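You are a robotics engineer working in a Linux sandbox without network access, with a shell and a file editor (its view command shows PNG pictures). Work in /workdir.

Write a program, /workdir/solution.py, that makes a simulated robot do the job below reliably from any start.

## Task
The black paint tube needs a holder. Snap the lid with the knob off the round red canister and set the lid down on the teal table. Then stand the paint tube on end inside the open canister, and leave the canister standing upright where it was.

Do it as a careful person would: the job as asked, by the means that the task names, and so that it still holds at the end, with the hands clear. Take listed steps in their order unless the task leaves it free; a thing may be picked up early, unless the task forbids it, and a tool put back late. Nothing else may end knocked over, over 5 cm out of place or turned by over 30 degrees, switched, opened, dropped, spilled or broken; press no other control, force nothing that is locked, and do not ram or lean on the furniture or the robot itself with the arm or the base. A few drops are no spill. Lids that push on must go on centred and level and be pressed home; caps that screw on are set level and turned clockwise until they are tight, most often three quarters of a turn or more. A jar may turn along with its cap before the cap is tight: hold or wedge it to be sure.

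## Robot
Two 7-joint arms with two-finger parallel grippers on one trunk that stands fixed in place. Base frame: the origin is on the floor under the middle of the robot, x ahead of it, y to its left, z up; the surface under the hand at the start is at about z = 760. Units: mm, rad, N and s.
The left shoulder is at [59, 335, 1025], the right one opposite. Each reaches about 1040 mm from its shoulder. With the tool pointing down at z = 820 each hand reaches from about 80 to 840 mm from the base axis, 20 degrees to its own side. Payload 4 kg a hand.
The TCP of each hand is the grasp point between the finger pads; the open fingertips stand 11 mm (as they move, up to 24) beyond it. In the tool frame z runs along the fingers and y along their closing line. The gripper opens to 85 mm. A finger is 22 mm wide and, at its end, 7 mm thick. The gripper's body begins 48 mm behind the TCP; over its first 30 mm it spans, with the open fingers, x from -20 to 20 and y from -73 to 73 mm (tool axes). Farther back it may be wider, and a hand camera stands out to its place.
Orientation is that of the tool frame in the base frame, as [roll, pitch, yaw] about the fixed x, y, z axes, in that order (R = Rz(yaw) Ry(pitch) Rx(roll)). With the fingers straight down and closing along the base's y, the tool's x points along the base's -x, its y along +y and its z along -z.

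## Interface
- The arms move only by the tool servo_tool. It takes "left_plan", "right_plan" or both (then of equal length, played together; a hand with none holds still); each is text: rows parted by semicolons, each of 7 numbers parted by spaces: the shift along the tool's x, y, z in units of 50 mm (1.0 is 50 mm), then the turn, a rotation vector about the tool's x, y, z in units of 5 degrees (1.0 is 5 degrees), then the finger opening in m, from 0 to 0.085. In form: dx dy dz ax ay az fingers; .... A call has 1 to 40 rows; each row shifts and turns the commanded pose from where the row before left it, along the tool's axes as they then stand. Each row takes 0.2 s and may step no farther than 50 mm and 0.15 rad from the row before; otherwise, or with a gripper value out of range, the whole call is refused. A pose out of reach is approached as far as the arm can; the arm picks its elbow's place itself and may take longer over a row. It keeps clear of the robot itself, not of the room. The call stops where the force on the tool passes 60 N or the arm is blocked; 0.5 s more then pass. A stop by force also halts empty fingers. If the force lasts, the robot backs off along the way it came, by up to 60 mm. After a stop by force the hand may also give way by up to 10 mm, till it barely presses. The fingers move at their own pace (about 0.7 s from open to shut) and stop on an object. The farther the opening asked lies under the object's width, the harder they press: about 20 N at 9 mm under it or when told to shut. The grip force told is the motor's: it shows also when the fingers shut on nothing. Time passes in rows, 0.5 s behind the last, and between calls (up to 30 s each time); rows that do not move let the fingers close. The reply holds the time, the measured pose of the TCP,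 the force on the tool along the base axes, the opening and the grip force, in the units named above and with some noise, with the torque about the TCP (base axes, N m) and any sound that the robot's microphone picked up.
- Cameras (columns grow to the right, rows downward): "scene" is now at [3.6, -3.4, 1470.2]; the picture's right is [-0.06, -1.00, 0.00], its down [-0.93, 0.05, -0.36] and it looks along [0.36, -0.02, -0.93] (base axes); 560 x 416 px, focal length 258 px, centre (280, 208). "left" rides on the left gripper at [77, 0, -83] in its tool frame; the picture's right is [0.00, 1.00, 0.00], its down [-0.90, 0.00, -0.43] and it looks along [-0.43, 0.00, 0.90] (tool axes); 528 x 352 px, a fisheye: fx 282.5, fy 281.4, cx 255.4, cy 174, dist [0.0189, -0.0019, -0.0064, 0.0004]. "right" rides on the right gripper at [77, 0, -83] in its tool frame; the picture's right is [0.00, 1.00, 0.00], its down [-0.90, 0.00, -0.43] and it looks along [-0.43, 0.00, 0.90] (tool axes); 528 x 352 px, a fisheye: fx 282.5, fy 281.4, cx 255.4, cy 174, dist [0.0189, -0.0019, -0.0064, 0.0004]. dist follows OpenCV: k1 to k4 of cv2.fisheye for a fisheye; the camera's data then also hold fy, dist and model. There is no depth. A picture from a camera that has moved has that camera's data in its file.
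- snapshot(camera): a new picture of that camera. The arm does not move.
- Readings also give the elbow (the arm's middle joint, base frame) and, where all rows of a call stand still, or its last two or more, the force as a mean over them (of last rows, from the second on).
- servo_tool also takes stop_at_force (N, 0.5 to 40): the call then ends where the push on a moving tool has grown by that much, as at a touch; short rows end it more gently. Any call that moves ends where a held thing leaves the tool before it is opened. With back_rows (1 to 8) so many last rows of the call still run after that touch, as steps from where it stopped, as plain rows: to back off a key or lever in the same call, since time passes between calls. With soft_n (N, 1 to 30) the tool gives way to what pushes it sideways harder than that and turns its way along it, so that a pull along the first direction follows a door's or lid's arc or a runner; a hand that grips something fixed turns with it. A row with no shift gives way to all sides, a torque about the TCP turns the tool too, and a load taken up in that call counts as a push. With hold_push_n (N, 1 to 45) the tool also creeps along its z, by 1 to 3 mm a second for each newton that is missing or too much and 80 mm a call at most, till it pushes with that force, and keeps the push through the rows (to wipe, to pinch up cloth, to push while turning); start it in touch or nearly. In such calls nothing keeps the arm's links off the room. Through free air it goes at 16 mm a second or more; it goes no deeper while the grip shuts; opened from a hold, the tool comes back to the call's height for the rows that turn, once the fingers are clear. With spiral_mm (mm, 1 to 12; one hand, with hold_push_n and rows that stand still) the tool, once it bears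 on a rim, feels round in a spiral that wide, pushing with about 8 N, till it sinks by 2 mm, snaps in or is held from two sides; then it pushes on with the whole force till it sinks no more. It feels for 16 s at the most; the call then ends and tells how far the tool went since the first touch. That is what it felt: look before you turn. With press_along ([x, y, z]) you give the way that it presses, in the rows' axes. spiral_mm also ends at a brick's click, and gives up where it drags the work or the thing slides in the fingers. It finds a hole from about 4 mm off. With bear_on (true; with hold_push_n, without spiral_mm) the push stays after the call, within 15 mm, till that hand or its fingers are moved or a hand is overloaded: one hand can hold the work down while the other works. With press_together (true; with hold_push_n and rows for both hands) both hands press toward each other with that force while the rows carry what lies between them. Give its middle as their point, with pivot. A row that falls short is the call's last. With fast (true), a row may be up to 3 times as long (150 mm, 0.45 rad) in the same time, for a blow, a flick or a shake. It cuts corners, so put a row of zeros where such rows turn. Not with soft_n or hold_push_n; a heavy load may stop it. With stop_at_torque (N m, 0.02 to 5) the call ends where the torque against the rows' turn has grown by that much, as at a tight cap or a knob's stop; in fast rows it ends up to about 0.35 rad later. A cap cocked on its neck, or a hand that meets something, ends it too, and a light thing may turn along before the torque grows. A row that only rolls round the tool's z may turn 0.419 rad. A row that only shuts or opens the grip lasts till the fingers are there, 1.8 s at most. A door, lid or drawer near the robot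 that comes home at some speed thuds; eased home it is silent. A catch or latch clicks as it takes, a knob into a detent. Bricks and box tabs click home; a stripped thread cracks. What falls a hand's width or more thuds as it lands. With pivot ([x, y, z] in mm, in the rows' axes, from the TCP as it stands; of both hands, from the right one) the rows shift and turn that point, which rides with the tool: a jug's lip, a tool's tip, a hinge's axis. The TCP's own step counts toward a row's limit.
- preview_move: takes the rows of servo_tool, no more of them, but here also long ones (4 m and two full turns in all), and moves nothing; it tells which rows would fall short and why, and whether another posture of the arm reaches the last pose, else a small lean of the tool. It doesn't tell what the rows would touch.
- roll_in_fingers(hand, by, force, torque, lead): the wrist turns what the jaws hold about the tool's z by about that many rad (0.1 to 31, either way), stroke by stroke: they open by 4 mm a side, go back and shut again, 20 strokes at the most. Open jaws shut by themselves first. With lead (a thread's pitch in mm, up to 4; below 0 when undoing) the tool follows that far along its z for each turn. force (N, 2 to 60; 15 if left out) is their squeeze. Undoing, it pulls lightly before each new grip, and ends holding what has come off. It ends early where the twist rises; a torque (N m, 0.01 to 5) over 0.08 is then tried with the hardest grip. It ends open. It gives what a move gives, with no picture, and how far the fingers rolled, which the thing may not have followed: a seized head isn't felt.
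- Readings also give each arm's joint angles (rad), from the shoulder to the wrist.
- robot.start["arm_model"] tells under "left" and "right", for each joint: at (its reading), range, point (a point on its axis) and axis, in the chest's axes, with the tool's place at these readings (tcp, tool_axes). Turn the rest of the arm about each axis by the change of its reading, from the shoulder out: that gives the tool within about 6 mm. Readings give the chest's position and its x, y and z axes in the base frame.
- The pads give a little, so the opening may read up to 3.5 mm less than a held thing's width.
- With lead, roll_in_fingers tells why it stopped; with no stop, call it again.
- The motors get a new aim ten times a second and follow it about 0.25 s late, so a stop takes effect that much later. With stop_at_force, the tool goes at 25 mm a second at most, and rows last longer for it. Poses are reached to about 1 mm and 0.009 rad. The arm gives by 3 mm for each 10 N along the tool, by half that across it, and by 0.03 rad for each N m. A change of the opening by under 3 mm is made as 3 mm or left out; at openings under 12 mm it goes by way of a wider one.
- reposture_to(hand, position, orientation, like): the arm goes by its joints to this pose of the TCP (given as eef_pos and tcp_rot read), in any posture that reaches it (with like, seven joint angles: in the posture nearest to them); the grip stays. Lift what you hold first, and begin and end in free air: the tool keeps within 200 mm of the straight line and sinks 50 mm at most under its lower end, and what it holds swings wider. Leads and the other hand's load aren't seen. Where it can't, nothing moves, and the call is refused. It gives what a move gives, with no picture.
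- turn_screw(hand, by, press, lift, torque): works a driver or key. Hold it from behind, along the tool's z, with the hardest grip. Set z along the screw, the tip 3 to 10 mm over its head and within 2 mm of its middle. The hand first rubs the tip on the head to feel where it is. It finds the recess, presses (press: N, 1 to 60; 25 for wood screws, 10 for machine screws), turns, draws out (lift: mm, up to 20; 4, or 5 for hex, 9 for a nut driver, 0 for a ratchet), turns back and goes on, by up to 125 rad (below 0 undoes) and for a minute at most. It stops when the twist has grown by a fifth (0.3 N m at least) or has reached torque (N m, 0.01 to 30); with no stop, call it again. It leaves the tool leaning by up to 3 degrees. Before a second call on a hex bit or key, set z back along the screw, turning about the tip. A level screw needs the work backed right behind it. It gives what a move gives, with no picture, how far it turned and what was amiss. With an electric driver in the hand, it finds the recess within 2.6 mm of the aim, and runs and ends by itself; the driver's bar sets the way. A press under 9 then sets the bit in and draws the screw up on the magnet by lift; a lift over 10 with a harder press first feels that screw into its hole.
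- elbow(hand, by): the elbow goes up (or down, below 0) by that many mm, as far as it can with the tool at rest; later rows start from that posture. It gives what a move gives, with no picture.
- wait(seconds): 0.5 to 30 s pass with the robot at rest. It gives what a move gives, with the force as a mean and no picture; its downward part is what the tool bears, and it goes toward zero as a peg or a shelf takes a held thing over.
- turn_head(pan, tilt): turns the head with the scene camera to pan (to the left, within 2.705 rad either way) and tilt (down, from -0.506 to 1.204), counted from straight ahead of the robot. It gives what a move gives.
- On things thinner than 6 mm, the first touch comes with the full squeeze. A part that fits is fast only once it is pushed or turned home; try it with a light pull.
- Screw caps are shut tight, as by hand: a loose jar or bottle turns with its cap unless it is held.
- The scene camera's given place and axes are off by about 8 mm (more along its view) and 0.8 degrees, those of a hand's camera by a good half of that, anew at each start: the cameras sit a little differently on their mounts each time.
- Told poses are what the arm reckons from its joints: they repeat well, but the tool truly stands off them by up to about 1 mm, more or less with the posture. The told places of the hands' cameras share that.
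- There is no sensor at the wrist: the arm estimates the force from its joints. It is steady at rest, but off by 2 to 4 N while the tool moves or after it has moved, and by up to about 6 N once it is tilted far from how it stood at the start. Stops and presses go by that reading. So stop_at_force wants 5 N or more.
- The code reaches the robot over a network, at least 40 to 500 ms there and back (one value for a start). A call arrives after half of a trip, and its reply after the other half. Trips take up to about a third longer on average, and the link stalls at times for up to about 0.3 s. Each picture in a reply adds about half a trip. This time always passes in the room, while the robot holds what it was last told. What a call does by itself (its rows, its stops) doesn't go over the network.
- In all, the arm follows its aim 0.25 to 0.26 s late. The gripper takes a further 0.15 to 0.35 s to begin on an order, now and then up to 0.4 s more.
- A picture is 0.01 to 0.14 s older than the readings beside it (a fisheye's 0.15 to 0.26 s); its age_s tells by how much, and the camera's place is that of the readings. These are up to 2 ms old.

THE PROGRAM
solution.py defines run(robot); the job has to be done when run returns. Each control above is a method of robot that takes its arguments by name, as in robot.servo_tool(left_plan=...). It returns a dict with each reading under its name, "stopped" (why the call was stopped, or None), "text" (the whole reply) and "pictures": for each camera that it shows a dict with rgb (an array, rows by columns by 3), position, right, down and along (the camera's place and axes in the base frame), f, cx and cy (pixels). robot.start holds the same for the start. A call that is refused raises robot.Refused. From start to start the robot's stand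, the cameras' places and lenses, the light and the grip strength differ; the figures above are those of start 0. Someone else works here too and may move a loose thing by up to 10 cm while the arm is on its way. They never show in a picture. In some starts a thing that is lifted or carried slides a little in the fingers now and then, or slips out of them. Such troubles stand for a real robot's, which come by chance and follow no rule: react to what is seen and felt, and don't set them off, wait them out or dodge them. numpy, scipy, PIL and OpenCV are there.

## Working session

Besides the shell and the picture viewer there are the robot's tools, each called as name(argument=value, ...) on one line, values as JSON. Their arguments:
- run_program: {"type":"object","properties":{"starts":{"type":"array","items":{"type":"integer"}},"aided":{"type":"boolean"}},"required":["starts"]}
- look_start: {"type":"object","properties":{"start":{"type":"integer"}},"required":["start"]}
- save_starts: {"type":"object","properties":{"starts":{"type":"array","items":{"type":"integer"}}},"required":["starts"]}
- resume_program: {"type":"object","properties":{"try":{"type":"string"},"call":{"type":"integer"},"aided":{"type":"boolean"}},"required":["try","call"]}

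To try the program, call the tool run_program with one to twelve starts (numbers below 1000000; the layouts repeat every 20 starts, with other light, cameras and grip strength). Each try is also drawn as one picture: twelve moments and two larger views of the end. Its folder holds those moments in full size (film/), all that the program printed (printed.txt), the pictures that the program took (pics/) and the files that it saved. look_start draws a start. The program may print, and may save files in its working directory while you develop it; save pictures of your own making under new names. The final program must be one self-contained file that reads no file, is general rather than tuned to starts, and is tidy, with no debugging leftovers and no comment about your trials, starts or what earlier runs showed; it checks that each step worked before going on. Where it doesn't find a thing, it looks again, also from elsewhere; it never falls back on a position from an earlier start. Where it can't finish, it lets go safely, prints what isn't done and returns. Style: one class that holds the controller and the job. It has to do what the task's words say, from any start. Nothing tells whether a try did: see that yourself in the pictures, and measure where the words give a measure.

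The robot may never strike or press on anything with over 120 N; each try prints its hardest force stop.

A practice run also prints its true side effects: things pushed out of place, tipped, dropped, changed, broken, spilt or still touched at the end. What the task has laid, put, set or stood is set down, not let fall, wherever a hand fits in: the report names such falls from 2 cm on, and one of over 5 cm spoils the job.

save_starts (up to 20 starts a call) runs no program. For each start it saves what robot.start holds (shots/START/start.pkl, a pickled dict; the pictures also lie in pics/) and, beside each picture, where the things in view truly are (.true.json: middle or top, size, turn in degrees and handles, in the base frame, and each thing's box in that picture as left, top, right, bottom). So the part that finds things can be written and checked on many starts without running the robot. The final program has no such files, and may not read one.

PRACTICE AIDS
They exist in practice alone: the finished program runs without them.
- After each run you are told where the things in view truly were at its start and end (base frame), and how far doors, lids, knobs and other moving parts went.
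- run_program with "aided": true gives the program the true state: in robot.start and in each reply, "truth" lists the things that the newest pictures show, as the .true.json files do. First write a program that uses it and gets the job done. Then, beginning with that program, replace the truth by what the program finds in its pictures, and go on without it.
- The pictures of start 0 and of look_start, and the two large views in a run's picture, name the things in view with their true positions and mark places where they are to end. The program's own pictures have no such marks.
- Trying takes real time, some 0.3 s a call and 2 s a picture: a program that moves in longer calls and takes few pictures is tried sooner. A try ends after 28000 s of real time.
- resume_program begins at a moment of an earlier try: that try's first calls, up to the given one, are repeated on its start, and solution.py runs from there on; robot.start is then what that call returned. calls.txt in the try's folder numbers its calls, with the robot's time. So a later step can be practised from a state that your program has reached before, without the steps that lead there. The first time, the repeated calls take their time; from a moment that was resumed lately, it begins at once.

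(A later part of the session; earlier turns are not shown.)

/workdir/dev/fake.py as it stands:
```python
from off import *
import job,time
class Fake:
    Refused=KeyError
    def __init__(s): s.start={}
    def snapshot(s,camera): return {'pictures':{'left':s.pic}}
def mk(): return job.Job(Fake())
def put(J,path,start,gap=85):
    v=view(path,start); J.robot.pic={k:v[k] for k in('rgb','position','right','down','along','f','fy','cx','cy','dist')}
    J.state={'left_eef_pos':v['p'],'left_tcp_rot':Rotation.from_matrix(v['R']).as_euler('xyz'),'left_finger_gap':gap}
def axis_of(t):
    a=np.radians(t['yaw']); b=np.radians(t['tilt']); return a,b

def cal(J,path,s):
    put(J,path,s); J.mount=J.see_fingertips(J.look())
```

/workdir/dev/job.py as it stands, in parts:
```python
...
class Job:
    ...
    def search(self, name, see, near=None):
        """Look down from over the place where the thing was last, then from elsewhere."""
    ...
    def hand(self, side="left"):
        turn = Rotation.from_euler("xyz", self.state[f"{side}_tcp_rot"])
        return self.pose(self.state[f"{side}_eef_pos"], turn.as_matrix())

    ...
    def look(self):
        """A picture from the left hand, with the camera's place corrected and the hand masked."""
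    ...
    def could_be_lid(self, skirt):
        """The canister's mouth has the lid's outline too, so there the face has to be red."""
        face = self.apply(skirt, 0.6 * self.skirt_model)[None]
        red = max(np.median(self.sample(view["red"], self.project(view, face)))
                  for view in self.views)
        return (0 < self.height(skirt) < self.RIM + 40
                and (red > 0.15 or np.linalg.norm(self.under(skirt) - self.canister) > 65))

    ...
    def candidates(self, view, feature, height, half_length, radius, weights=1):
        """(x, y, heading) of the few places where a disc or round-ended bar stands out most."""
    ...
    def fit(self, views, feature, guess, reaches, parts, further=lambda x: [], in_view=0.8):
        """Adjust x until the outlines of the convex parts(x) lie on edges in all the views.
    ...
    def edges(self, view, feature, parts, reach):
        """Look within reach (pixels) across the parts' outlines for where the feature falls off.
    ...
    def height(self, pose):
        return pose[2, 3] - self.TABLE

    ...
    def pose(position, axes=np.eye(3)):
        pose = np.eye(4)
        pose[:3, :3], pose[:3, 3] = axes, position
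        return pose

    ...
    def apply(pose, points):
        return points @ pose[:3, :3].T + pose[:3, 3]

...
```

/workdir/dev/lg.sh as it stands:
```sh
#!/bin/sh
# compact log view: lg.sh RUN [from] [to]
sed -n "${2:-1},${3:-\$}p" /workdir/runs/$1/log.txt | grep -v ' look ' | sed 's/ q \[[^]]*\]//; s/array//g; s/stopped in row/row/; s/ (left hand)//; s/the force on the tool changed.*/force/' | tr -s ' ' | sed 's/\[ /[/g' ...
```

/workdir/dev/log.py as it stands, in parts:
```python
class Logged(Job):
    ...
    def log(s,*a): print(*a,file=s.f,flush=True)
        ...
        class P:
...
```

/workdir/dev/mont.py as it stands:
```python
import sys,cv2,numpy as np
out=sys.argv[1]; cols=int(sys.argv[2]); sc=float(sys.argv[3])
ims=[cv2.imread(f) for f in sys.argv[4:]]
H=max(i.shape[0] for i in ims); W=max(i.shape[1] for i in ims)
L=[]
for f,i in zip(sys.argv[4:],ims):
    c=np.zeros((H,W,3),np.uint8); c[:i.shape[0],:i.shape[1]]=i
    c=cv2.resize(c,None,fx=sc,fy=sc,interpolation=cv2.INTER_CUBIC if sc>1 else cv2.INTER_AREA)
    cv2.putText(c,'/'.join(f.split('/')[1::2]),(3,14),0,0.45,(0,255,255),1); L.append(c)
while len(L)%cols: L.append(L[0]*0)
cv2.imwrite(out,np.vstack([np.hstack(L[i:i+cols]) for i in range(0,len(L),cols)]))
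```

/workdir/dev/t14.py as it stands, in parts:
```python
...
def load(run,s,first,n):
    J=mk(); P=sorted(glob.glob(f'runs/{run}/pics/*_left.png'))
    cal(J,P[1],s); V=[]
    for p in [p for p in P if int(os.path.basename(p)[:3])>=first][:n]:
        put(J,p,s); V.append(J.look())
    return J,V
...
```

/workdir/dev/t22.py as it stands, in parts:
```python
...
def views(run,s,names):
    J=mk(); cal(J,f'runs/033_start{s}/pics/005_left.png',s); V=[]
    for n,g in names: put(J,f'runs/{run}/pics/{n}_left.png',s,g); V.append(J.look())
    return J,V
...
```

run_program(starts=[1,2,3,4,5,6], aided=true)

```text
start 1: the program ran to its end; ended at 272 s after 129 calls; force stops 0; side effects: none; picture: runs/078_start1/film.png
truly, at the start (base frame, mm): canister middle [420.0, 110.0, 800.0], turned 90.0 degrees; paint tube middle [379.0, -140.0, 775.0], turned 160.0 degrees; lid middle [420.0, 110.0, 848.0], turned 90.0 degrees; stapler arm middle [419.0, 331.0, 801.0], turned to -0.0 degrees (shut 0.0, open 9.0); box lid middle [620.0, 350.0, 857.0], turned 102.0 degrees; stapler middle [420.0, 330.0, 776.0], turned 110.0 degrees; craft kit in cellophane middle [585.0, -81.0, 765.0], turned 66.0 degrees; gift box middle [620.0, 350.0, 808.0], turned 102.0 degrees; craft kit in cellophane middle [604.0, -208.0, 768.0], turned 68.0 degrees
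truly, at the end (base frame, mm): canister middle [420.0, 109.0, 800.0], turned 90.0 degrees; paint tube middle [421.0, 112.0, 833.0], turned -108.0 degrees; oval tin top [420.0, 109.0, 764.0], turned 90.0 degrees; lid middle [514.0, 154.0, 782.0], turned -76.0 degrees; stapler arm middle [419.0, 331.0, 801.0], turned to -0.0 degrees (shut 0.0, open 9.0); stapler middle [420.0, 330.0, 776.0], turned 110.0 degrees; box lid middle [620.0, 350.0, 857.0], turned 102.0 degrees; gift box middle [620.0, 350.0, 808.0], turned 102.0 degrees; paper gift bag middle [512.0, -514.0, 874.0]; craft kit in cellophane middle [585.0, -81.0, 765.0], turned 66.0 degrees; paper gift bag middle [608.0, -506.0, 874.0]; paper gift bag middle [534.0, -647.0, 874.0]; paper gift bag middle [608.0, -639.0, 874.0]
truly, parts that move: stapler arm turns from 0 (shut) to 9 (open) degrees: -0 at the start, -0 to -0 on the way, -0 at the end
Setback: what the hand held has slipped out
Setback: the fingers did not close on the lid
laid [ 390. -164.] 220
True

start 2: the program ran to its end; ended at 224 s after 100 calls; force stops 0; side effects: none; picture: runs/078_start2/film.png
truly, at the start (base frame, mm): canister middle [370.0, 110.0, 800.0], turned 90.0 degrees; paint tube middle [329.0, -140.0, 775.0], turned 160.0 degrees; lid middle [370.0, 110.0, 848.0], turned 90.0 degrees; stapler arm middle [370.0, 331.0, 801.0], turned to -0.0 degrees (shut 0.0, open 9.0); box lid middle [570.0, 350.0, 857.0], turned 102.0 degrees; stapler middle [370.0, 330.0, 776.0], turned 110.0 degrees; craft kit in cellophane middle [535.0, -81.0, 765.0], turned 66.0 degrees; gift box middle [570.0, 350.0, 808.0], turned 102.0 degrees; craft kit in cellophane middle [554.0, -208.0, 768.0], turned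 68.0 degrees
truly, at the end (base frame, mm): canister middle [370.0, 110.0, 800.0], turned 90.0 degrees; paint tube middle [366.0, 113.0, 833.0], turned -123.0 degrees; oval tin top [370.0, 110.0, 764.0], turned 90.0 degrees; stapler arm middle [370.0, 331.0, 801.0], turned to -0.0 degrees (shut 0.0, open 9.0); lid middle [544.0, 159.0, 782.0], turned 90.0 degrees; stapler middle [370.0, 330.0, 776.0], turned 110.0 degrees; box lid middle [570.0, 350.0, 857.0], turned 102.0 degrees; gift box middle [570.0, 350.0, 808.0], turned 102.0 degrees; paper gift bag middle [461.0, -514.0, 874.0]; paper gift bag middle [558.0, -507.0, 874.0]; paper gift bag middle [484.0, -648.0, 874.0]; craft kit in cellophane middle [536.0, -81.0, 765.0], turned 66.0 degrees; paper gift bag middle [558.0, -640.0, 874.0]; paper gift bag middle [637.0, -509.0, 874.0]; disc sander plug middle [432.0, 600.0, 845.0], turned 90.0 degrees
truly, parts that move: stapler arm turns from 0 (shut) to 9 (open) degrees: -0 at the start, -0 to -0 on the way, -0 at the end
laid [ 339. -103.] 267
True

start 3: the program ran to its end; ended at 914 s after 388 calls; force stops 0; side effects: none; picture: runs/078_start3/film.png
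truly, at the start (base frame, mm): canister middle [320.0, 110.0, 800.0], turned 90.0 degrees; paint tube middle [279.0, -140.0, 775.0], turned 160.0 degrees; lid middle [320.0, 110.0, 848.0], turned 90.0 degrees; box lid middle [520.0, 350.0, 857.0], turned 102.0 degrees; stapler arm middle [319.0, 331.0, 801.0], turned to -0.0 degrees (shut 0.0, open 9.0); craft kit in cellophane middle [485.0, -81.0, 765.0], turned 66.0 degrees; gift box middle [520.0, 350.0, 808.0], turned 102.0 degrees; craft kit in cellophane middle [504.0, -208.0, 768.0], turned 68.0 degrees; stapler middle [320.0, 330.0, 776.0], turned 110.0 degrees; craft kit in cellophane middle [641.0, -127.0, 771.0], turned 66.0 degrees; craft kit in cellophane middle [627.0, -270.0, 773.0], turned 75.0 degrees; paper gift bag middle [508.0, -506.0, 874.0]
truly, at the end (base frame, mm): canister middle [320.0, 109.0, 800.0], turned 90.0 degrees; paint tube middle [319.0, 115.0, 833.0], turned -121.0 degrees; oval tin top [320.0, 109.0, 764.0], turned 90.0 degrees; stapler arm middle [319.0, 331.0, 801.0], turned to -0.0 degrees (shut 0.0, open 9.0); stapler middle [320.0, 330.0, 776.0], turned 110.0 degrees; box lid middle [520.0, 350.0, 857.0], turned 102.0 degrees; lid middle [507.0, 76.0, 782.0], turned -91.0 degrees; gift box middle [520.0, 350.0, 808.0], turned 102.0 degrees; paper gift bag middle [412.0, -514.0, 874.0]; paper gift bag middle [508.0, -506.0, 874.0]; paper gift bag middle [434.0, -647.0, 874.0]; paper gift bag middle [587.0, -508.0, 874.0]; paper gift bag middle [508.0, -639.0, 874.0]; craft kit in cellophane middle [485.0, -81.0, 765.0], turned 66.0 degrees; disc sander plug middle [382.0, 600.0, 845.0], turned 90.0 degrees; paper gift bag middle [583.0, -643.0, 874.0]
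truly, parts that move: stapler arm turns from 0 (shut) to 9 (open) degrees: -0 at the start, -0 to -0 on the way, -0 at the end
Setback: what the hand held has slipped out
Setback: the lid could not be made out from close by
Setback: the lid could not be made out from close by
Setback: the lid could not be made out from close by
Setback: the lid could not be made out from close by
Setback: the lid could not be made out from close by
laid [ 300. -173.] 29
True

start 4: the program ran to its end; ended at 169 s after 100 calls; force stops 0; side effects: none; picture: runs/078_start4/film.png
truly, at the start (base frame, mm): canister middle [370.0, 60.0, 800.0], turned 90.0 degrees; paint tube middle [329.0, -190.0, 775.0], turned 160.0 degrees; lid middle [370.0, 60.0, 848.0], turned 90.0 degrees; box lid middle [570.0, 300.0, 857.0], turned 102.0 degrees; stapler arm middle [370.0, 281.0, 801.0], turned to -0.0 degrees (shut 0.0, open 9.0); stapler middle [370.0, 280.0, 776.0], turned 110.0 degrees; gift box middle [570.0, 300.0, 808.0], turned 102.0 degrees; craft kit in cellophane middle [535.0, -131.0, 765.0], turned 66.0 degrees; craft kit in cellophane middle [554.0, -258.0, 768.0], turned 68.0 degrees; disc sander plug middle [432.0, 550.0, 845.0], turned 90.0 degrees; paper gift bag middle [461.0, -564.0, 874.0]
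truly, at the end (base frame, mm): canister middle [370.0, 60.0, 800.0], turned 90.0 degrees; paint tube middle [368.0, 60.0, 833.0], turned -119.0 degrees; oval tin top [370.0, 60.0, 764.0], turned 90.0 degrees; stapler arm middle [370.0, 281.0, 801.0], turned to -0.0 degrees (shut 0.0, open 9.0); lid middle [544.0, 116.0, 782.0], turned 90.0 degrees; stapler middle [370.0, 280.0, 776.0], turned 110.0 degrees; box lid middle [570.0, 300.0, 857.0], turned 102.0 degrees; gift box middle [570.0, 300.0, 808.0], turned 102.0 degrees; paper gift bag middle [461.0, -564.0, 874.0]; paper gift bag middle [558.0, -557.0, 874.0]; craft kit in cellophane middle [535.0, -131.0, 765.0], turned 66.0 degrees; paper gift bag middle [484.0, -698.0, 874.0]; disc sander plug middle [432.0, 550.0, 845.0], turned 90.0 degrees; paper gift bag middle [637.0, -559.0, 874.0]; paper gift bag middle [558.0, -690.0, 874.0]
truly, parts that move: stapler arm turns from 0 (shut) to 9 (open) degrees: -0 at the start, -0 to -0 on the way, -0 at the end
laid [ 335. -220.] 88
True

start 5: the program ran to its end; ended at 266 s after 133 calls; force stops 0; side effects: none; picture: runs/078_start5/film.png
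truly, at the start (base frame, mm): canister middle [420.0, 110.0, 800.0], turned 90.0 degrees; paint tube middle [379.0, -140.0, 775.0], turned 160.0 degrees; oval tin top [420.0, 110.0, 764.0], turned 90.0 degrees; stapler arm middle [419.0, 331.0, 801.0], turned to -0.0 degrees (shut 0.0, open 9.0); box lid middle [620.0, 350.0, 857.0], turned 102.0 degrees; lid middle [420.0, 110.0, 848.0], turned 90.0 degrees; craft kit in cellophane middle [585.0, -81.0, 765.0], turned 66.0 degrees; craft kit in cellophane middle [604.0, -208.0, 768.0], turned 68.0 degrees; stapler middle [420.0, 330.0, 776.0], turned 110.0 degrees; gift box middle [620.0, 350.0, 808.0], turned 102.0 degrees; craft kit in cellophane middle [741.0, -127.0, 771.0], turned 66.0 degrees; disc sander plug middle [482.0, 600.0, 845.0], turned 90.0 degrees; craft kit in cellophane middle [727.0, -270.0, 773.0], turned 75.0 degrees; paper gift bag middle [512.0, -514.0, 874.0]; paper gift bag middle [608.0, -506.0, 874.0]; paper gift bag middle [687.0, -508.0, 874.0]
truly, at the end (base frame, mm): canister middle [420.0, 110.0, 800.0], turned 90.0 degrees; paint tube middle [418.0, 112.0, 833.0], turned -120.0 degrees; oval tin top [420.0, 110.0, 764.0], turned 90.0 degrees; lid middle [517.0, 175.0, 782.0], turned -69.0 degrees; stapler arm middle [419.0, 331.0, 801.0], turned to -0.0 degrees (shut 0.0, open 9.0); stapler middle [420.0, 330.0, 776.0], turned 110.0 degrees; box lid middle [620.0, 351.0, 857.0], turned 102.0 degrees; gift box middle [620.0, 351.0, 808.0], turned 102.0 degrees; paper gift bag middle [512.0, -514.0, 874.0]; craft kit in cellophane middle [585.0, -81.0, 765.0], turned 66.0 degrees; paper gift bag middle [608.0, -506.0, 874.0]; paper gift bag middle [534.0, -647.0, 874.0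]; disc sander plug middle [482.0, 600.0, 845.0], turned 90.0 degrees; paper gift bag middle [608.0, -639.0, 874.0]
truly, parts that move: stapler arm turns from 0 (shut) to 9 (open) degrees: -0 at the start, -0 to -0 on the way, -0 at the end
Setback: what the hand held has slipped out
laid [376. -53.] 225
True

start 6: the program ran to its end; ended at 212 s after 100 calls; force stops 0; side effects: none; picture: runs/078_start6/film.png
truly, at the start (base frame, mm): canister middle [370.0, 110.0, 800.0], turned 90.0 degrees; paint tube middle [329.0, -140.0, 775.0], turned 160.0 degrees; oval tin top [370.0, 110.0, 764.0], turned 90.0 degrees; box lid middle [570.0, 350.0, 857.0], turned 102.0 degrees; gift box middle [570.0, 350.0, 808.0], turned 102.0 degrees; craft kit in cellophane middle [554.0, -208.0, 768.0], turned 68.0 degrees; craft kit in cellophane middle [535.0, -81.0, 765.0], turned 66.0 degrees; stapler arm middle [370.0, 331.0, 801.0], turned to -0.0 degrees (shut 0.0, open 9.0); stapler middle [370.0, 330.0, 776.0], turned 110.0 degrees; disc sander plug middle [432.0, 600.0, 845.0], turned 90.0 degrees; craft kit in cellophane middle [691.0, -127.0, 771.0], turned 66.0 degrees; craft kit in cellophane middle [677.0, -270.0, 773.0], turned 75.0 degrees; lid middle [370.0, 110.0, 848.0], turned 90.0 degrees; disc sander cord middle [593.0, 572.0, 768.0]; paper gift bag middle [558.0, -507.0, 874.0]; paper gift bag middle [461.0, -514.0, 874.0]
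truly, at the end (base frame, mm): canister middle [370.0, 109.0, 800.0], turned 90.0 degrees; paint tube middle [371.0, 112.0, 833.0], turned -113.0 degrees; oval tin top [370.0, 109.0, 764.0], turned 90.0 degrees; stapler arm middle [370.0, 331.0, 801.0], turned to -0.0 degrees (shut 0.0, open 9.0); lid middle [541.0, 162.0, 782.0], turned 90.0 degrees; stapler middle [370.0, 330.0, 776.0], turned 110.0 degrees; box lid middle [570.0, 350.0, 857.0], turned 102.0 degrees; gift box middle [570.0, 350.0, 808.0], turned 102.0 degrees; paper gift bag middle [461.0, -514.0, 874.0]; paper gift bag middle [558.0, -507.0, 874.0]; paper gift bag middle [484.0, -648.0, 874.0]; craft kit in cellophane middle [535.0, -81.0, 765.0], turned 66.0 degrees; paper gift bag middle [558.0, -640.0, 874.0]; paper gift bag middle [637.0, -509.0, 874.0]; disc sander plug middle [432.0, 600.0, 845.0], turned 90.0 degrees
truly, parts that move: stapler arm turns from 0 (shut) to 9 (open) degrees: -0 at the start, -0 to -0 on the way, -0 at the end
laid [350. -93.] 207
True
```

```bash
cd /workdir; sed -n 22,75p runs/078_start3/log.txt | grep -v "see_level_lid None" | sed 's/ q \[[^]]*\]//; s/array//g; s/cal.*//; s/gap.*//; s/\[-\?0.0[0-9]*, -\?0.0[0-9]*, -1.0\]//' | tr -s ' ' | tr '\n' ';' | cut -c1-2300; L=($(ls runs/078_start3/pics/*_left.png)); python3 dev/mont.py v/m.png 2 1 ${L[6]} ${L[7]} ${L[8]} ${L[9]}
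```

```text
 look 5 ;t=17.4 play [321.3 109. 876.7] ; TRUE canister [320. 109. 800. 0. 90.]; TRUE lid [320. 109. 848. 0. 90.];t=18.8 play [320.9 109.5 906.6] ; TRUE lid [320. 110. 878. 0. 90.];t=20.4 play [423.1 136.9 907.2] ; TRUE lid [422. 137. 878. 1. 90.];t=24.5 play [484.9 152.4 845.5] ; TRUE lid [507. 76. 782. 142. -91.];t=27.4 play [485. 152.4 845.6] ;LETGO;t=28.8 play [485.2 152.8 970.6] ;t=29.6 play [ 485. 152.6 1009.4] ;t=31.4 play [ 485. 152.4 1009.3] ;t=33.1 repo [ 318.1 109.5 1080.1] ; look 6 ; see_fallen_lid None;t=37.2 repo [ 350.3 100.2 1080. ] ; look 7 ; see_fallen_lid (([516.5, 66.9, 788.8]), ([-17.8, 25.4, -48.2]), 124.9);t=41.6 repo [ 516.7 66.9 1079.5] ; look 8 ; spot [472. 168.];t=48.6 repo [ 554.5 89.7 1010.8] ;t=49.7 play [554.7 90.4 949. ] ;t=50.7 play [554.2 89.9 889.8] ; look 9 ; see_fallen_lid None;t=54.2 play [ 553.8 90.1 1009.3] ;t=61.0 repo [ 516.7 67.1 1079.8] ; look 10 ; see_fallen_lid None;t=64.0 repo [ 350.2 100.9 1080.2] ; look 11 ; see_fallen_lid (([513.5, 66.6, 792.6]), ([-18.5, 24.8, -48.2]), 126.8);t=72.5 repo [ 548.2 94.9 1010.3] ;t=73.7 play [547.9 94.6 949. ] ;t=74.7 play [548.3 93.8 892.9] ; look 12 ; see_fallen_lid None;t=78.5 play [ 548.8 94.3 1010.5] ;t=85.8 repo [ 513.9 67.1 1080.2] ; look 13 ; see_fallen_lid None;t=89.8 repo [ 350.2 100. 1080.4] ; look 14 ;
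```

View /workdir/v/m.png

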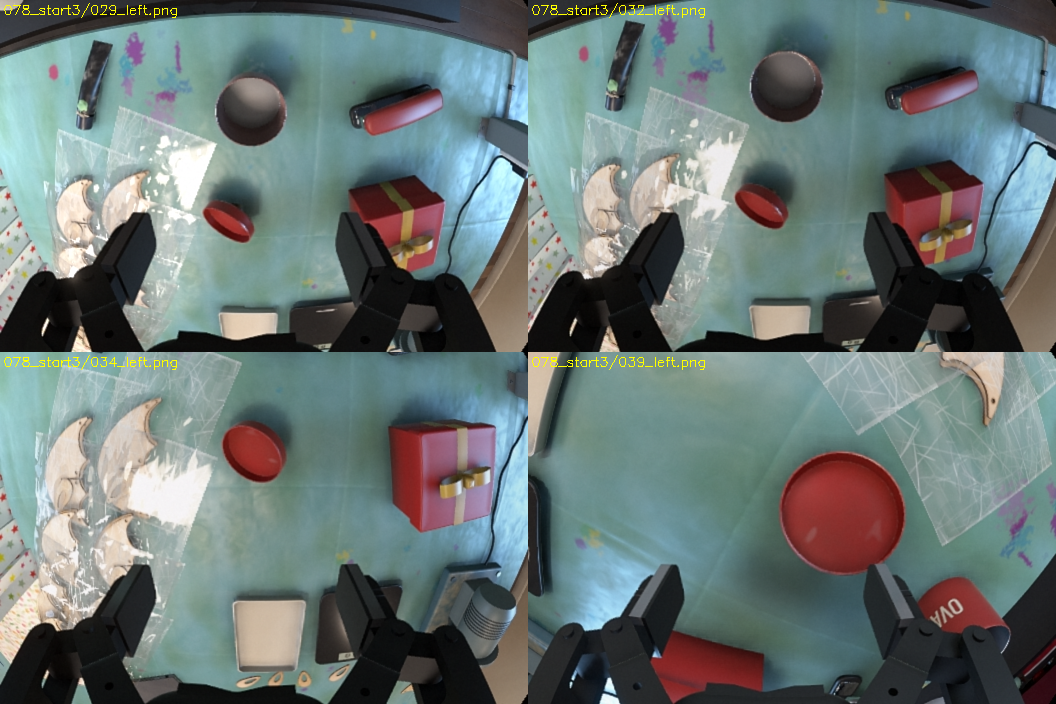

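```bash
cd /workdir/dev; cat > t41.py <<'E'
from fake import *
import re,time
from multiprocessing import Pool
def cases(run):
    L=sorted(glob.glob(run+'/pics/*_left.png')); L=[p for p in L if '/000_' not in p]
    out=[]; n=0; lid=None; prev=None; can=None; calk=None; hist={}; last=None
    for l in open(run+'/log.txt'):
        m=re.search(r'look (\d+) cal (.*)',l)
        if m:
            n=int(m[1]); hist[n]=lid
            if calk is None and re.search(r'[1-9]',m[2]): calk=n-2
        if 'TRUE lid' in l: lid=[float(x) for x in re.findall(r'-?\d+\.?\d*',l)]; 
        if 'TRUE canister' in l: can=[float(x) for x in re.findall(r'-?\d+\.?\d*',l)]
        if 'see_fallen_lid' in l and lid: out.append((L[n-2],L[n-1],lid,hist.get(n-1),can,'None' not in l))
    return L[calk],out
if __name__=='__main__':
    runs=[r for r in sorted(glob.glob('../runs/*')) if os.path.exists(r+'/log.txt') and 'see_fallen_lid' in open(r+'/log.txt').read() and 'TRUE lid' in open(r+'/log.txt').read()]
    D=[]
    for r in runs:
        try: c,C=cases(r)
        except Exception as e: print(r,'skip',e); continue
        seen={}; k=0
        for x in C:
            key=str(x[2]); seen[key]=seen.get(key,0)+1
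            if seen[key]<=6: D.append((r,c,*x)); k+=1
        print(r[8:],k,sorted({round(x[2][3]) for x in C}),end='; ')
    pickle.dump(D,open('/tmp/fallen.pkl','wb')); print(len(D))
E
python3 t41.py; sh lg.sh 078_start1 | grep  "TRUE lid\|LETGO\|take\|fallen\|gap [0-2]\?[0-9]\.\|row" | cut -c1-110 | sed -n 6,24p
```

```text
019_start21 6 [164, 180]; 020_start19 5 [142, 180]; 021_start21 15 [142, 180]; 023_start21 9 [142, 180]; 024_start35 18 [142, 180]; 027_start35 6 [142]; 029_start35 6 [180]; 030_start35 8 [180]; 031_start21 7 [142, 164]; 032_start19 6 [142]; 033_start30 6 [180]; 033_start38 14 [142]; 049_start21 8 [142, 143]; 050_start21 7 [164]; 051_start19 20 [142, 143]; 052_start35 3 [142]; 053_start19 5 [142]; 054_start21 11 [142, 180]; 055_start21 8 [164, 180]; 074_start124 9 [142]; 075_start132 21 [142, 143]; 076_start124 15 [142]; 077_start132 6 [142, 143]; 078_start1 9 [142, 143]; 078_start3 6 [142]; 078_start5 7 [142]; 241
 TRUE lid [420. 109. 878. 0. 90.]
t=23.5 play [521.9 138.1 906.8] [0.0, -0.0, -1.0] gap 20.4 
 TRUE lid [522. 138. 878. 0. 90.]
t=28.6 play [592.3 155.6 844.1] [0.01, -0.01, -1.0] gap 0.0 ['row 11: force
 TRUE lid [594. 226. 783. 146. -91.]
 TRUE lid [593. 227. 782. 142. -94.]
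LETGO
 see_fallen_lid None
 see_fallen_lid (([592.9, 236.3, 796.6]), ([5.5, -31.8, -47.3]), -80.2)
 see_fallen_lid (([591.7, 237.8, 797.4]), ([3.5, -31.3, -47.9]), -83.6)
 take [635.7 244.7 809.7] yaw 100 crowd 0.0 ontable True
 TRUE lid [601. 225. 782. 142. -78.]
t=64.3 play [635.4 243.9 808.8] [0.01, 0.0, -1.0] gap 0.0 
 TRUE lid [602. 224. 782. 142. -77.]
t=66.2 play [635.4 243.9 808.9] [0.01, 0.0, -1.0] gap 24.1 
LETGO
t=68.1 play [636. 244.2 970.6] [0.01, 0.0, -1.0] gap 24.1 
t=69.1 play [635.9 244.1 1009.2] [0.01, 0.0, -1.0] gap 24.1 
 see_fallen_lid None
```

```bash
cd /workdir/dev; cat > t42.py <<'E'
from fake import *
from multiprocessing import Pool
import time
def lying(J,x): return J.pose(x[:3],Rotation.from_rotvec([*np.radians(x[3:]),0]).as_matrix())
CAL={}
def one(d):
    run,c,p0,p1,lid,prevlid,can,ok=d; s=int(run.split('start')[1]); J=mk()
    if c not in CAL: cal(J,c,s); CAL[c]=J.mount
    J.mount=CAL[c]
    if J.mount is None: return None
    J.canister=np.array([*can[:2],760.])
    put(J,p0,s); J.look(); put(J,p1,s); view=J.look(); h=J.height(J.hand())
    places=[(x,y,760+hh) for hh in(30,80) for x,y,_ in J.candidates(view,'red',hh,0,38)]
    if h<200: places.append((lid[0]+5,lid[1]-5,lid[2]+10))
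    R=[]
    for place in places:
        for tilt in((25,0),(-25,0),(0,25),(0,-25)):
            parts=lambda x:[J.apply(lying(J,x),J.skirt_model)]
            x,t=J.fit(J.views,'red',(*place,*tilt),(16,8,3,3),parts,in_view=0.6)
            if t==0: continue
            y,u=J.fit([view],'red',x,(6,3,3),parts,lambda y:np.tile((y-x)*[0,0,1,1,1]*0.3,4),in_view=0.6)
            R.append((x,t,J.could_be_lid(lying(J,x)),y,u,J.could_be_lid(lying(J,y))))
    return d,h,R
if __name__=='__main__':
    D=pickle.load(open('/tmp/fallen.pkl','rb'))
    with Pool(2) as P: out=P.map(one,D,8)
    pickle.dump([o for o in out if o],open('/tmp/fallen_out.pkl','wb'))
E
time OMP_NUM_THREADS=1 timeout 575 python3 t42.py
```

```text
real	3m35.889s
user	7m3.803s
sys	0m1.685s
```

```bash
cd /workdir/dev; cat > t43.py <<'E'
from fake import *
from collections import Counter
J=mk(); O=pickle.load(open('/tmp/fallen_out.pkl','rb'))
def mid(x):
    R=Rotation.from_rotvec([*np.radians(x[3:]),0]).as_matrix(); n=R[:,2]
    return x[:3]-15.5*n,180-np.degrees(np.arccos(n[2]))
def ev(name,pick,show=False):
    C=Counter(); E=[]
    for d,h,R in O:
        lid=d[4]; moved=d[5] is None or np.abs(np.array(d[5][:3])-lid[:3]).max()>3
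        x=pick(R); k=('close' if h<200 else 'far')+('-moved' if moved else '')
        if x is None: C[k,'none']+=1; continue
        m,t=mid(x); e=m-lid[:3]
        good=np.linalg.norm(e[:2])<(6 if h<200 else 14) and abs(t-lid[3])<(10 if h<200 else 25)
        C[k,'ok' if good else 'bad']+=1
        if h<200 and good and abs(lid[3]-142)<3: E.append([*e,t-lid[3]])
        if show and not good: print('   ',d[3][8:],k,e,round(t),lid[2:4])
    print(name,' '.join(f"{k}: {C[k,'ok']}/{C[k,'bad']}/{C[k,'none']}" for k in('close','close-moved','far','far-moved')),'err',np.mean(E,0),np.std(E,0))
def old(R):
    R=[r for r in R if r[1]>.75 and r[2]]; return max(R,key=lambda r:r[1])[0] if R else None
def new(a,b,which=3):
    def f(R):
        R=[r for r in R if r[4]>a and r[1]>b and r[5]]; return max(R,key=lambda r:r[1]+r[4])[which] if R else None
    return f
print('ok/bad/none')
ev('old',old)
for a,b in((.75,0),(.75,.25),(.75,.4),(.85,.25),(.85,.4),(.85,.5)): ev(f'new {a} {b}',new(a,b))
ev('joint',new(.75,.25,0))
ev('show',new(.8,.3),True)
E
python3 t43.py
```

```text
ok/bad/none
old close: 82/0/15 close-moved: 0/0/23 far: 81/1/16 far-moved: 0/0/23 err [-0.1 -0.3 -2.   3.1] [1.2 0.8 1.8 1.5]
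new 0.75 0 close: 96/1/0 close-moved: 1/6/16 far: 91/2/5 far-moved: 12/9/2 err [-0.1 -0.7 -1.5  2.5] [1.2 1.2 1.5 1.4]
new 0.75 0.25 close: 96/1/0 close-moved: 0/4/19 far: 91/2/5 far-moved: 5/7/11 err [-0.  -0.7 -1.5  2.5] [1.1 1.2 1.5 1.4]
new 0.75 0.4 close: 96/1/0 close-moved: 0/2/21 far: 91/1/6 far-moved: 3/5/15 err [-0.  -0.7 -1.5  2.5] [1.1 1.2 1.5 1.4]
new 0.85 0.25 close: 84/3/10 close-moved: 0/1/22 far: 78/5/15 far-moved: 4/6/13 err [ 0.  -0.7 -1.3  2.4] [1.1 1.3 1.4 1.4]
new 0.85 0.4 close: 84/2/11 close-moved: 0/0/23 far: 78/3/17 far-moved: 2/5/16 err [ 0.  -0.7 -1.3  2.4] [1.1 1.3 1.4 1.4]
new 0.85 0.5 close: 84/2/11 close-moved: 0/0/23 far: 78/1/19 far-moved: 1/4/18 err [ 0.  -0.7 -1.3  2.4] [1.1 1.3 1.4 1.4]
joint close: 95/2/0 close-moved: 0/4/19 far: 91/2/5 far-moved: 3/9/11 err [-0.1 -0.4 -2.6  3.3] [1.2 0.9 2.4 1.6]
    021_start21/pics/104_left.png close [-131.1  183.9   24.5] 139 [782.0, 142.0]
    021_start21/pics/121_left.png far-moved [  9.1 -12.9  -4.5] 121 [782.0, 142.0]
    027_start35/pics/038_left.png far [-92.6  -3.4  68.1] 61 [782.0, 142.0]
    033_start30/pics/028_left.png far-moved [-153.9  -93.    21.6] 168 [782.0, 180.0]
    033_start38/pics/028_left.png far-moved [-148.4  -94.1   26.1] 173 [782.0, 142.0]
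    051_start19/pics/194_left.png far [-1.3 15.3  0.2] 118 [782.0, 142.0]
    052_start35/pics/038_left.png far [-109.    11.2   30.9] 139 [782.0, 142.0]
    053_start19/pics/061_left.png close-moved [-101.5  -61.    19.5] 134 [782.0, 142.0]
    075_start132/pics/149_left.png close-moved [-111.8  -16.    29.2] 164 [782.0, 142.0]
    075_start132/pics/157_left.png far [-139.2  132.2   63.6] 142 [782.0, 142.0]
    075_start132/pics/238_left.png far-moved [-123.   -10.    27.1] 165 [782.0, 142.0]
    078_start1/pics/030_left.png far-moved [-171.1 -121.1   23.1] 175 [782.0, 142.0]
    078_start1/pics/040_left.png close [-185.  -121.7  -29.8] 166 [782.0, 142.0]
    078_start3/pics/029_left.png far-moved [-190.6   31.2   33.9] 166 [782.0, 142.0]
    078_start3/pics/039_left.png close [ 1.  -9.8  0. ] 160 [782.0, 142.0]
    078_start5/pics/033_left.png far-moved [-157.7 -103.9   31. ] 155 [782.0, 142.0]
show close: 87/3/7 close-moved: 0/2/21 far: 85/4/9 far-moved: 4/7/12 err [ 0.  -0.7 -1.4  2.4] [1.1 1.3 1.5 1.4]
```

```bash
cd /workdir/dev; sed -i '/^print(.ok\/bad/,$d; s/x=pick(R);/x=pick(R,d[6]);/; s/def old(R)/def old(R,c)/' t43.py; cat >> t43.py <<'E'
def new2(a,b,r0=65):
    def f(R,c):
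        R=[r for r in R if r[4]>a and r[5] and r[1]>(b if np.hypot(r[3][0]-c[0],r[3][1]-c[1])>r0 else .75)]; return max(R,key=lambda r:r[1]+r[4])[3] if R else None
    return f
ev('old',old)
for a,b in((.75,0),(.75,.25),(.75,.4),(.7,.4),(.75,.5)): ev(f'new {a} {b}',new2(a,b))
ev('show',new2(.75,.4),True)
for d,h,R in O:
    if '078_start3' in d[3]: print(d[3][-12:],sorted([(round(r[1],2),round(r[4],2),round(mid(r[3])[1])) for r in R],reverse=True)[:3])
E
python3 t43.py | sed 's/np.float64//g'
```

```text
old close: 82/0/15 close-moved: 0/0/23 far: 81/1/16 far-moved: 0/0/23 err [-0.1 -0.3 -2.   3.1] [1.2 0.8 1.8 1.5]
new 0.75 0 close: 96/1/0 close-moved: 1/4/18 far: 91/2/5 far-moved: 12/5/6 err [-0.1 -0.7 -1.5  2.5] [1.2 1.2 1.5 1.4]
new 0.75 0.25 close: 96/1/0 close-moved: 0/2/21 far: 91/2/5 far-moved: 5/3/15 err [-0.  -0.7 -1.5  2.5] [1.1 1.2 1.5 1.4]
new 0.75 0.4 close: 96/1/0 close-moved: 0/1/22 far: 91/1/6 far-moved: 3/0/20 err [-0.  -0.7 -1.5  2.5] [1.1 1.2 1.5 1.4]
new 0.7 0.4 close: 96/1/0 close-moved: 0/2/21 far: 94/3/1 far-moved: 3/4/16 err [-0.  -0.7 -1.5  2.5] [1.1 1.2 1.5 1.4]
new 0.75 0.5 close: 96/1/0 close-moved: 0/0/23 far: 91/1/6 far-moved: 2/0/21 err [-0.  -0.7 -1.5  2.5] [1.1 1.2 1.5 1.4]
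    019_start21/pics/060_left.png close-moved [-134.8  134.5   33.2] 105 [782.0, 180.0]
    051_start19/pics/194_left.png far [-1.3 15.3  0.2] 118 [782.0, 142.0]
    078_start3/pics/039_left.png close [ 1.  -9.8  0. ] 160 [782.0, 142.0]
show close: 96/1/0 close-moved: 0/1/22 far: 91/1/6 far-moved: 3/0/20 err [-0.  -0.7 -1.5  2.5] [1.1 1.2 1.5 1.4]
029_left.png [((0.54), (0.86), 177), ((0.54), (0.86), 175), ((0.53), (0.98), 166)]
032_left.png [((0.95), (0.98), 147), ((0.95), (0.98), 147), ((0.95), (0.98), 147)]
039_left.png [((0.54), (0.99), 160), ((0.54), (0.99), 160), ((0.53), (0.99), 160)]
044_left.png [((0.57), (1.0), 146), ((0.57), (1.0), 146), ((0.56), (1.0), 145)]
046_left.png [((0.96), (1.0), 147), ((0.96), (0.99), 147), ((0.95), (1.0), 147)]
051_left.png [((0.58), (1.0), 144), ((0.58), (1.0), 144), ((0.58), (1.0), 144)]
```

```bash
cd /workdir/dev; cat > t44.py <<'E'
exec(open('t43.py').read().split('def new2')[0])
for d,h,R in O:
    if '078_start3' in d[3] and h<200:
        for r in sorted(R,key=lambda r:-r[1]-r[4])[:5]: print(d[3][-12:],round(r[1],2),round(r[4],2),mid(r[0])[0]-d[4][:3],round(mid(r[0])[1]),mid(r[3])[0]-d[4][:3],round(mid(r[3])[1]))
E
python3 t44.py; grep -m1 -A1 "look 2 " ../runs/078_start3/log.txt | head -1; grep -m2 "see_level_lid (" ../runs/078_start3/log.txt | cut -c1-80;  grep -m2 "see_lying\|see_canister" ../runs/078_start3/log.txt | cut -c1-80
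```

```text
039_left.png 0.54 0.99 [ 1.  -9.4 -0.5] 161 [ 1.  -9.8  0. ] 160
039_left.png 0.54 0.99 [ 0.9 -9.4 -0.6] 161 [ 1.  -9.8 -0. ] 160
039_left.png 0.52 1.0 [ 1.  -9.4 -0.6] 161 [ 0.9 -9.5 -0.4] 160
039_left.png 0.53 0.99 [ 0.8 -9.2 -0.8] 161 [ 1.  -9.7 -0.1] 160
039_left.png 0.53 0.99 [ 0.9 -9.2 -0.8] 161 [ 1.  -9.7 -0.1] 160
051_left.png 0.58 1.0 [-0.7 -4.4 -5.5] 154 [ 0.6 -4.7  1.2] 144
051_left.png 0.58 1.0 [-0.7 -4.4 -5.5] 154 [ 0.6 -4.7  1.2] 144
051_left.png 0.58 1.0 [-0.7 -4.4 -5.5] 154 [ 0.6 -4.7  1.2] 144
051_left.png 0.58 1.0 [-0.5 -4.8 -5. ] 155 [ 0.6 -4.7  1.3] 144
051_left.png 0.58 1.0 [-0.7 -4.4 -5.5] 154 [ 0.6 -4.7  1.2] 144
   look 2 cal [-0.1  5.8 -5.3]
   see_level_lid (array([318.5, 109.3, 826. ]), array([ 0. ,  0. , 57.3]), 0.0)
   see_level_lid (array([320.2, 108.6, 826. ]), array([ 0. ,  0. , 57.3]), 0.0)
   see_lying_tube (array([ 279. , -138.3,  775. ]), array([ 53.9, -19.4,   0. ])
   see_lying_tube (array([ 277.4, -140.5,  775. ]), array([ 53.8, -19.7,   0. ])
```

```bash
cd /workdir/dev; python3 - <<'E'
s=open('t42.py').read()
a=s.index("        for tilt in(("); b=s.index("    return d,h,R")
s=s[:a]+'''        for tilt in((35,0),(-35,0),(0,35),(0,-35)):
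            parts=lambda x:[J.apply(lying(J,x),J.skirt_model)]
            y,u=J.fit([view],'red',(*place,*tilt),(16,8,3,3),parts,in_view=0.6)
            if u<0.6: continue
            sh,t=J.fit(J.views[:1],'red',(0,0),(8,3,3),lambda s:[parts(y)[0]+[*s,0]],in_view=0.6)
            R.append((sh,t,J.could_be_lid(lying(J,y)),y,u,J.could_be_lid(lying(J,y))))
'''+s[b:].replace('fallen_out','fallen_out2')
open('t45.py','w').write(s)
E
OMP_NUM_THREADS=1 timeout 560 python3 t45.py; cat > t46.py <<'E'
exec(open('t43.py').read().split('def new2')[0].replace('fallen_out','fallen_out2'))
def v(a,b,lim,cb=.75):
    def f(R,c):
        R=[r for r in R if r[4]>a and r[5] and r[1]>(b if np.hypot(r[3][0]-c[0],r[3][1]-c[1])>65 else cb) and np.hypot(*r[0])<lim]; return max(R,key=lambda r:r[1]+r[4])[3] if R else None
    return f
for a in((.75,.75,20),(.75,.6,20),(.75,.5,20),(.75,.6,10),(.75,.6,20,.6),(.75,.5,20,.5)): ev(str(a),v(*a))
ev('show',v(.75,.6,20),True)
E
python3 t46.py
```

```text
(0.75, 0.75, 20) close: 92/2/3 close-moved: 0/0/23 far: 76/4/18 far-moved: 0/0/23 err [ 0.  -0.8 -1.1  2.1] [1.2 1.5 1.7 1.5]
(0.75, 0.6, 20) close: 95/2/0 close-moved: 0/0/23 far: 87/7/4 far-moved: 1/0/22 err [ 0.  -0.8 -1.1  2.2] [1.2 1.4 1.7 1.5]
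(0.75, 0.5, 20) close: 95/2/0 close-moved: 1/0/22 far: 87/10/1 far-moved: 4/0/19 err [-0.  -0.8 -1.1  2.2] [1.2 1.4 1.7 1.5]
(0.75, 0.6, 10) close: 95/2/0 close-moved: 0/0/23 far: 86/6/6 far-moved: 0/0/23 err [ 0.  -0.8 -1.1  2.2] [1.2 1.4 1.7 1.5]
(0.75, 0.6, 20, 0.6) close: 95/2/0 close-moved: 0/0/23 far: 87/7/4 far-moved: 1/0/22 err [ 0.  -0.8 -1.1  2.2] [1.2 1.4 1.7 1.5]
(0.75, 0.5, 20, 0.5) close: 95/2/0 close-moved: 1/0/22 far: 87/10/1 far-moved: 4/0/19 err [-0.  -0.8 -1.1  2.2] [1.2 1.4 1.7 1.5]
    021_start21/pics/084_left.png close [6.9 2.8 2.2] 133 [782.0, 180.0]
    021_start21/pics/104_left.png close [  8.   -2.  -13.8] 149 [782.0, 142.0]
    027_start35/pics/035_left.png far [-105.2    5.2   40.9] 130 [782.0, 142.0]
    052_start35/pics/035_left.png far [-98.5  15.4  21.4] 130 [782.0, 142.0]
    052_start35/pics/038_left.png far [ -6.5 -13.8   9.3] 149 [782.0, 142.0]
    075_start132/pics/094_left.png far [-13.1  -5.5   5.8] 145 [782.0, 142.0]
    075_start132/pics/097_left.png far [-16.1 -17.7  10.8] 147 [782.0, 142.0]
    075_start132/pics/110_left.png far [-13.8  -5.5   6.1] 145 [782.0, 142.0]
    078_start1/pics/055_left.png far [ 18.6  -0.2 -21.9] 147 [782.0, 142.0]
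show close: 95/2/0 close-moved: 0/0/23 far: 87/7/4 far-moved: 1/0/22 err [ 0.  -0.8 -1.1  2.2] [1.2 1.4 1.7 1.5]
```

```bash
cd /workdir/dev; python3 - <<'E'
s=open('t42.py').read()
a=s.index("        for tilt in(("); b=s.index("    return d,h,R")
s=s[:a]+'''        for tilt in((35,0),(-35,0),(0,35),(0,-35)):
            parts=lambda x:[J.apply(lying(J,x),J.skirt_model)]
            x,t0=J.fit(J.views,'red',(*place,*tilt),(16,8,3),parts,in_view=0.6)
            if t0==0: continue
            (s0,t),(s1,u)=[J.fit([v],'red',(0,0),(6,3),lambda s:[parts(x)[0]+[*s,0]],in_view=0.6) for v in J.views]
            y=x+[*s1,0,0,0]
            R.append((s0-s1,t,J.could_be_lid(lying(J,y)),y,u,J.could_be_lid(lying(J,y))))
'''+s[b:].replace('fallen_out','fallen_out3')
open('t45.py','w').write(s)
E
OMP_NUM_THREADS=1 timeout 560 python3 t45.py; sed -i 's/fallen_out2/fallen_out3/' t46.py; python3 t46.py
```

```text
(0.75, 0.75, 20) close: 92/0/5 close-moved: 0/0/23 far: 89/1/8 far-moved: 0/0/23 err [ 0.  -0.5 -2.2  3.2] [1.1 1.  2.2 1.5]
(0.75, 0.6, 20) close: 93/2/2 close-moved: 0/0/23 far: 91/4/3 far-moved: 0/1/22 err [ 0.  -0.5 -2.2  3.3] [1.1 1.  2.2 1.5]
(0.75, 0.5, 20) close: 93/2/2 close-moved: 1/0/22 far: 91/4/3 far-moved: 0/1/22 err [-0.1 -0.5 -2.2  3.2] [1.2 1.  2.2 1.5]
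(0.75, 0.6, 10) close: 93/2/2 close-moved: 0/0/23 far: 91/4/3 far-moved: 0/1/22 err [ 0.  -0.5 -2.2  3.3] [1.1 1.  2.2 1.5]
(0.75, 0.6, 20, 0.6) close: 93/2/2 close-moved: 0/0/23 far: 91/4/3 far-moved: 0/1/22 err [ 0.  -0.5 -2.2  3.3] [1.1 1.  2.2 1.5]
(0.75, 0.5, 20, 0.5) close: 93/2/2 close-moved: 1/0/22 far: 91/4/3 far-moved: 0/1/22 err [-0.1 -0.5 -2.2  3.2] [1.2 1.  2.2 1.5]
    027_start35/pics/035_left.png far [-66.2  38.5   2.2] 82 [782.0, 142.0]
    051_start19/pics/194_left.png far [-0.7 15.1  0.3] 119 [782.0, 142.0]
    052_start35/pics/033_left.png far [10.3 27.1 -1.5] 87 [782.0, 142.0]
    052_start35/pics/035_left.png far [ 10.1  13.9 -28.7] 153 [782.0, 142.0]
    075_start132/pics/092_left.png far-moved [-14.8  -6.9  12.7] 140 [782.0, 142.0]
    078_start3/pics/039_left.png close [ 1.1 -9.  -0.4] 161 [782.0, 142.0]
    078_start3/pics/051_left.png close [-0.2 -4.6 -5.3] 154 [782.0, 142.0]
show close: 93/2/2 close-moved: 0/0/23 far: 91/4/3 far-moved: 0/1/22 err [ 0.  -0.5 -2.2  3.3] [1.1 1.  2.2 1.5]
```

```bash
cd /workdir/dev; python3 - <<'E'
s=open('t42.py').read()
a=s.index("        for tilt in(("); b=s.index("    return d,h,R")
s=s[:a]+'''        for tilt in((30,0),(-30,0),(0,30),(0,-30)):
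            now=lambda x:[J.apply(lying(J,x[:5]),J.skirt_model)]
            then=lambda x:[now(x)[0]+[*x[5:],0]]
            x=np.array([*place,*tilt,0,0.])
            for reach in (16,8,3,3):
                miss,found,vis=J.edges(J.views[0],'red',then(x),reach)
                x,u=J.fit([view],'red',x,(reach,),now,lambda x:np.r_[miss(then(x)),np.tile(0.3*x[5:],N)],in_view=0.6)
                if u==0: break
            if u==0: continue
            t=(np.abs(miss(then(x)))<1.5).sum()/max(vis.sum(),0.6*len(vis)); y=x[:5]
            R.append((x[5:],t,J.could_be_lid(lying(J,y)),y,u,J.could_be_lid(lying(J,y))))
'''+s[b:].replace('fallen_out','fallen_out4')
open('t45.py','w').write('N=10\n'+s)
E
OMP_NUM_THREADS=1 timeout 560 python3 t45.py; sed -i 's/fallen_out3/fallen_out4/' t46.py; python3 t46.py
```

```text
(0.75, 0.75, 20) close: 95/0/2 close-moved: 1/0/22 far: 89/6/3 far-moved: 5/1/17 err [-0.  -0.7 -1.4  2.7] [1.2 1.3 1.6 1.3]
(0.75, 0.6, 20) close: 96/0/1 close-moved: 1/0/22 far: 91/6/1 far-moved: 5/1/17 err [-0.  -0.7 -1.4  2.8] [1.2 1.3 1.6 1.3]
(0.75, 0.5, 20) close: 96/0/1 close-moved: 1/0/22 far: 91/6/1 far-moved: 5/1/17 err [-0.  -0.7 -1.4  2.8] [1.2 1.3 1.6 1.3]
(0.75, 0.6, 10) close: 96/0/1 close-moved: 0/0/23 far: 91/6/1 far-moved: 0/1/22 err [ 0.  -0.7 -1.5  2.8] [1.1 1.3 1.6 1.3]
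(0.75, 0.6, 20, 0.6) close: 96/0/1 close-moved: 1/0/22 far: 91/6/1 far-moved: 5/2/16 err [-0.  -0.7 -1.4  2.8] [1.2 1.3 1.6 1.3]
(0.75, 0.5, 20, 0.5) close: 96/0/1 close-moved: 1/0/22 far: 91/6/1 far-moved: 5/4/14 err [-0.  -0.7 -1.4  2.8] [1.2 1.3 1.6 1.3]
    024_start35/pics/030_left.png far [-119.8  -13.4   81.1] 126 [782.0, 142.0]
    024_start35/pics/087_left.png far-moved [ 4.2  8.2 -0.2] 146 [782.0, 180.0]
    027_start35/pics/033_left.png far [-115.6  -11.5   83.8] 126 [782.0, 142.0]
    027_start35/pics/035_left.png far [-92.3   3.6  77.5] 76 [782.0, 142.0]
    029_start35/pics/069_left.png far [-107.9   -7.7   59.2] 127 [782.0, 180.0]
    030_start35/pics/096_left.png far [-86.6   0.4  76.6] 76 [782.0, 180.0]
    052_start35/pics/035_left.png far [-119.9  -12.4   80. ] 126 [782.0, 142.0]
show close: 96/0/1 close-moved: 1/0/22 far: 91/6/1 far-moved: 5/1/17 err [-0.  -0.7 -1.4  2.8] [1.2 1.3 1.6 1.3]
```

```bash
cd /workdir/dev; cat > t47.py <<'E'
exec(open('t43.py').read().split('def new2')[0].replace('fallen_out','fallen_out4'))
def v(a,lim,everywhere=False):
    def f(R,c):
        R=[r for r in R if min(r[4],r[1])>a and r[5] and (np.hypot(*r[3][3:])<lim or (not everywhere and np.hypot(r[3][0]-c[0],r[3][1]-c[1])>65))]; return max(R,key=lambda r:min(r[1],r[4]))[3] if R else None
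    return f
for a in((.75,45),(.7,45),(.75,50,True),(.7,50,True)): ev(str(a),v(*a))
ev('show',v(.7,50,True),True)
E
python3 t47.py
```

```text
(0.75, 45) close: 94/1/2 close-moved: 2/1/20 far: 90/5/3 far-moved: 6/1/16 err [-0.  -0.7 -1.4  2.7] [1.2 1.3 1.6 1.3]
(0.7, 45) close: 96/1/0 close-moved: 2/1/20 far: 92/5/1 far-moved: 6/1/16 err [-0.  -0.7 -1.4  2.8] [1.2 1.3 1.6 1.3]
(0.75, 50, True) close: 94/1/2 close-moved: 2/1/20 far: 91/0/7 far-moved: 6/1/16 err [-0.  -0.7 -1.4  2.7] [1.2 1.3 1.6 1.3]
(0.7, 50, True) close: 96/1/0 close-moved: 2/1/20 far: 97/0/1 far-moved: 6/1/16 err [-0.  -0.7 -1.4  2.8] [1.2 1.3 1.6 1.3]
    024_start35/pics/087_left.png far-moved [ 4.2  8.2 -0.2] 146 [782.0, 180.0]
    033_start38/pics/108_left.png close-moved [ 0.2 -2.4 -2.7] 160 [782.0, 142.0]
    050_start21/pics/049_left.png close [-3.1  0.8  2.5] 142 [783.0, 164.0]
show close: 96/1/0 close-moved: 2/1/20 far: 97/0/1 far-moved: 6/1/16 err [-0.  -0.7 -1.4  2.8] [1.2 1.3 1.6 1.3]
```

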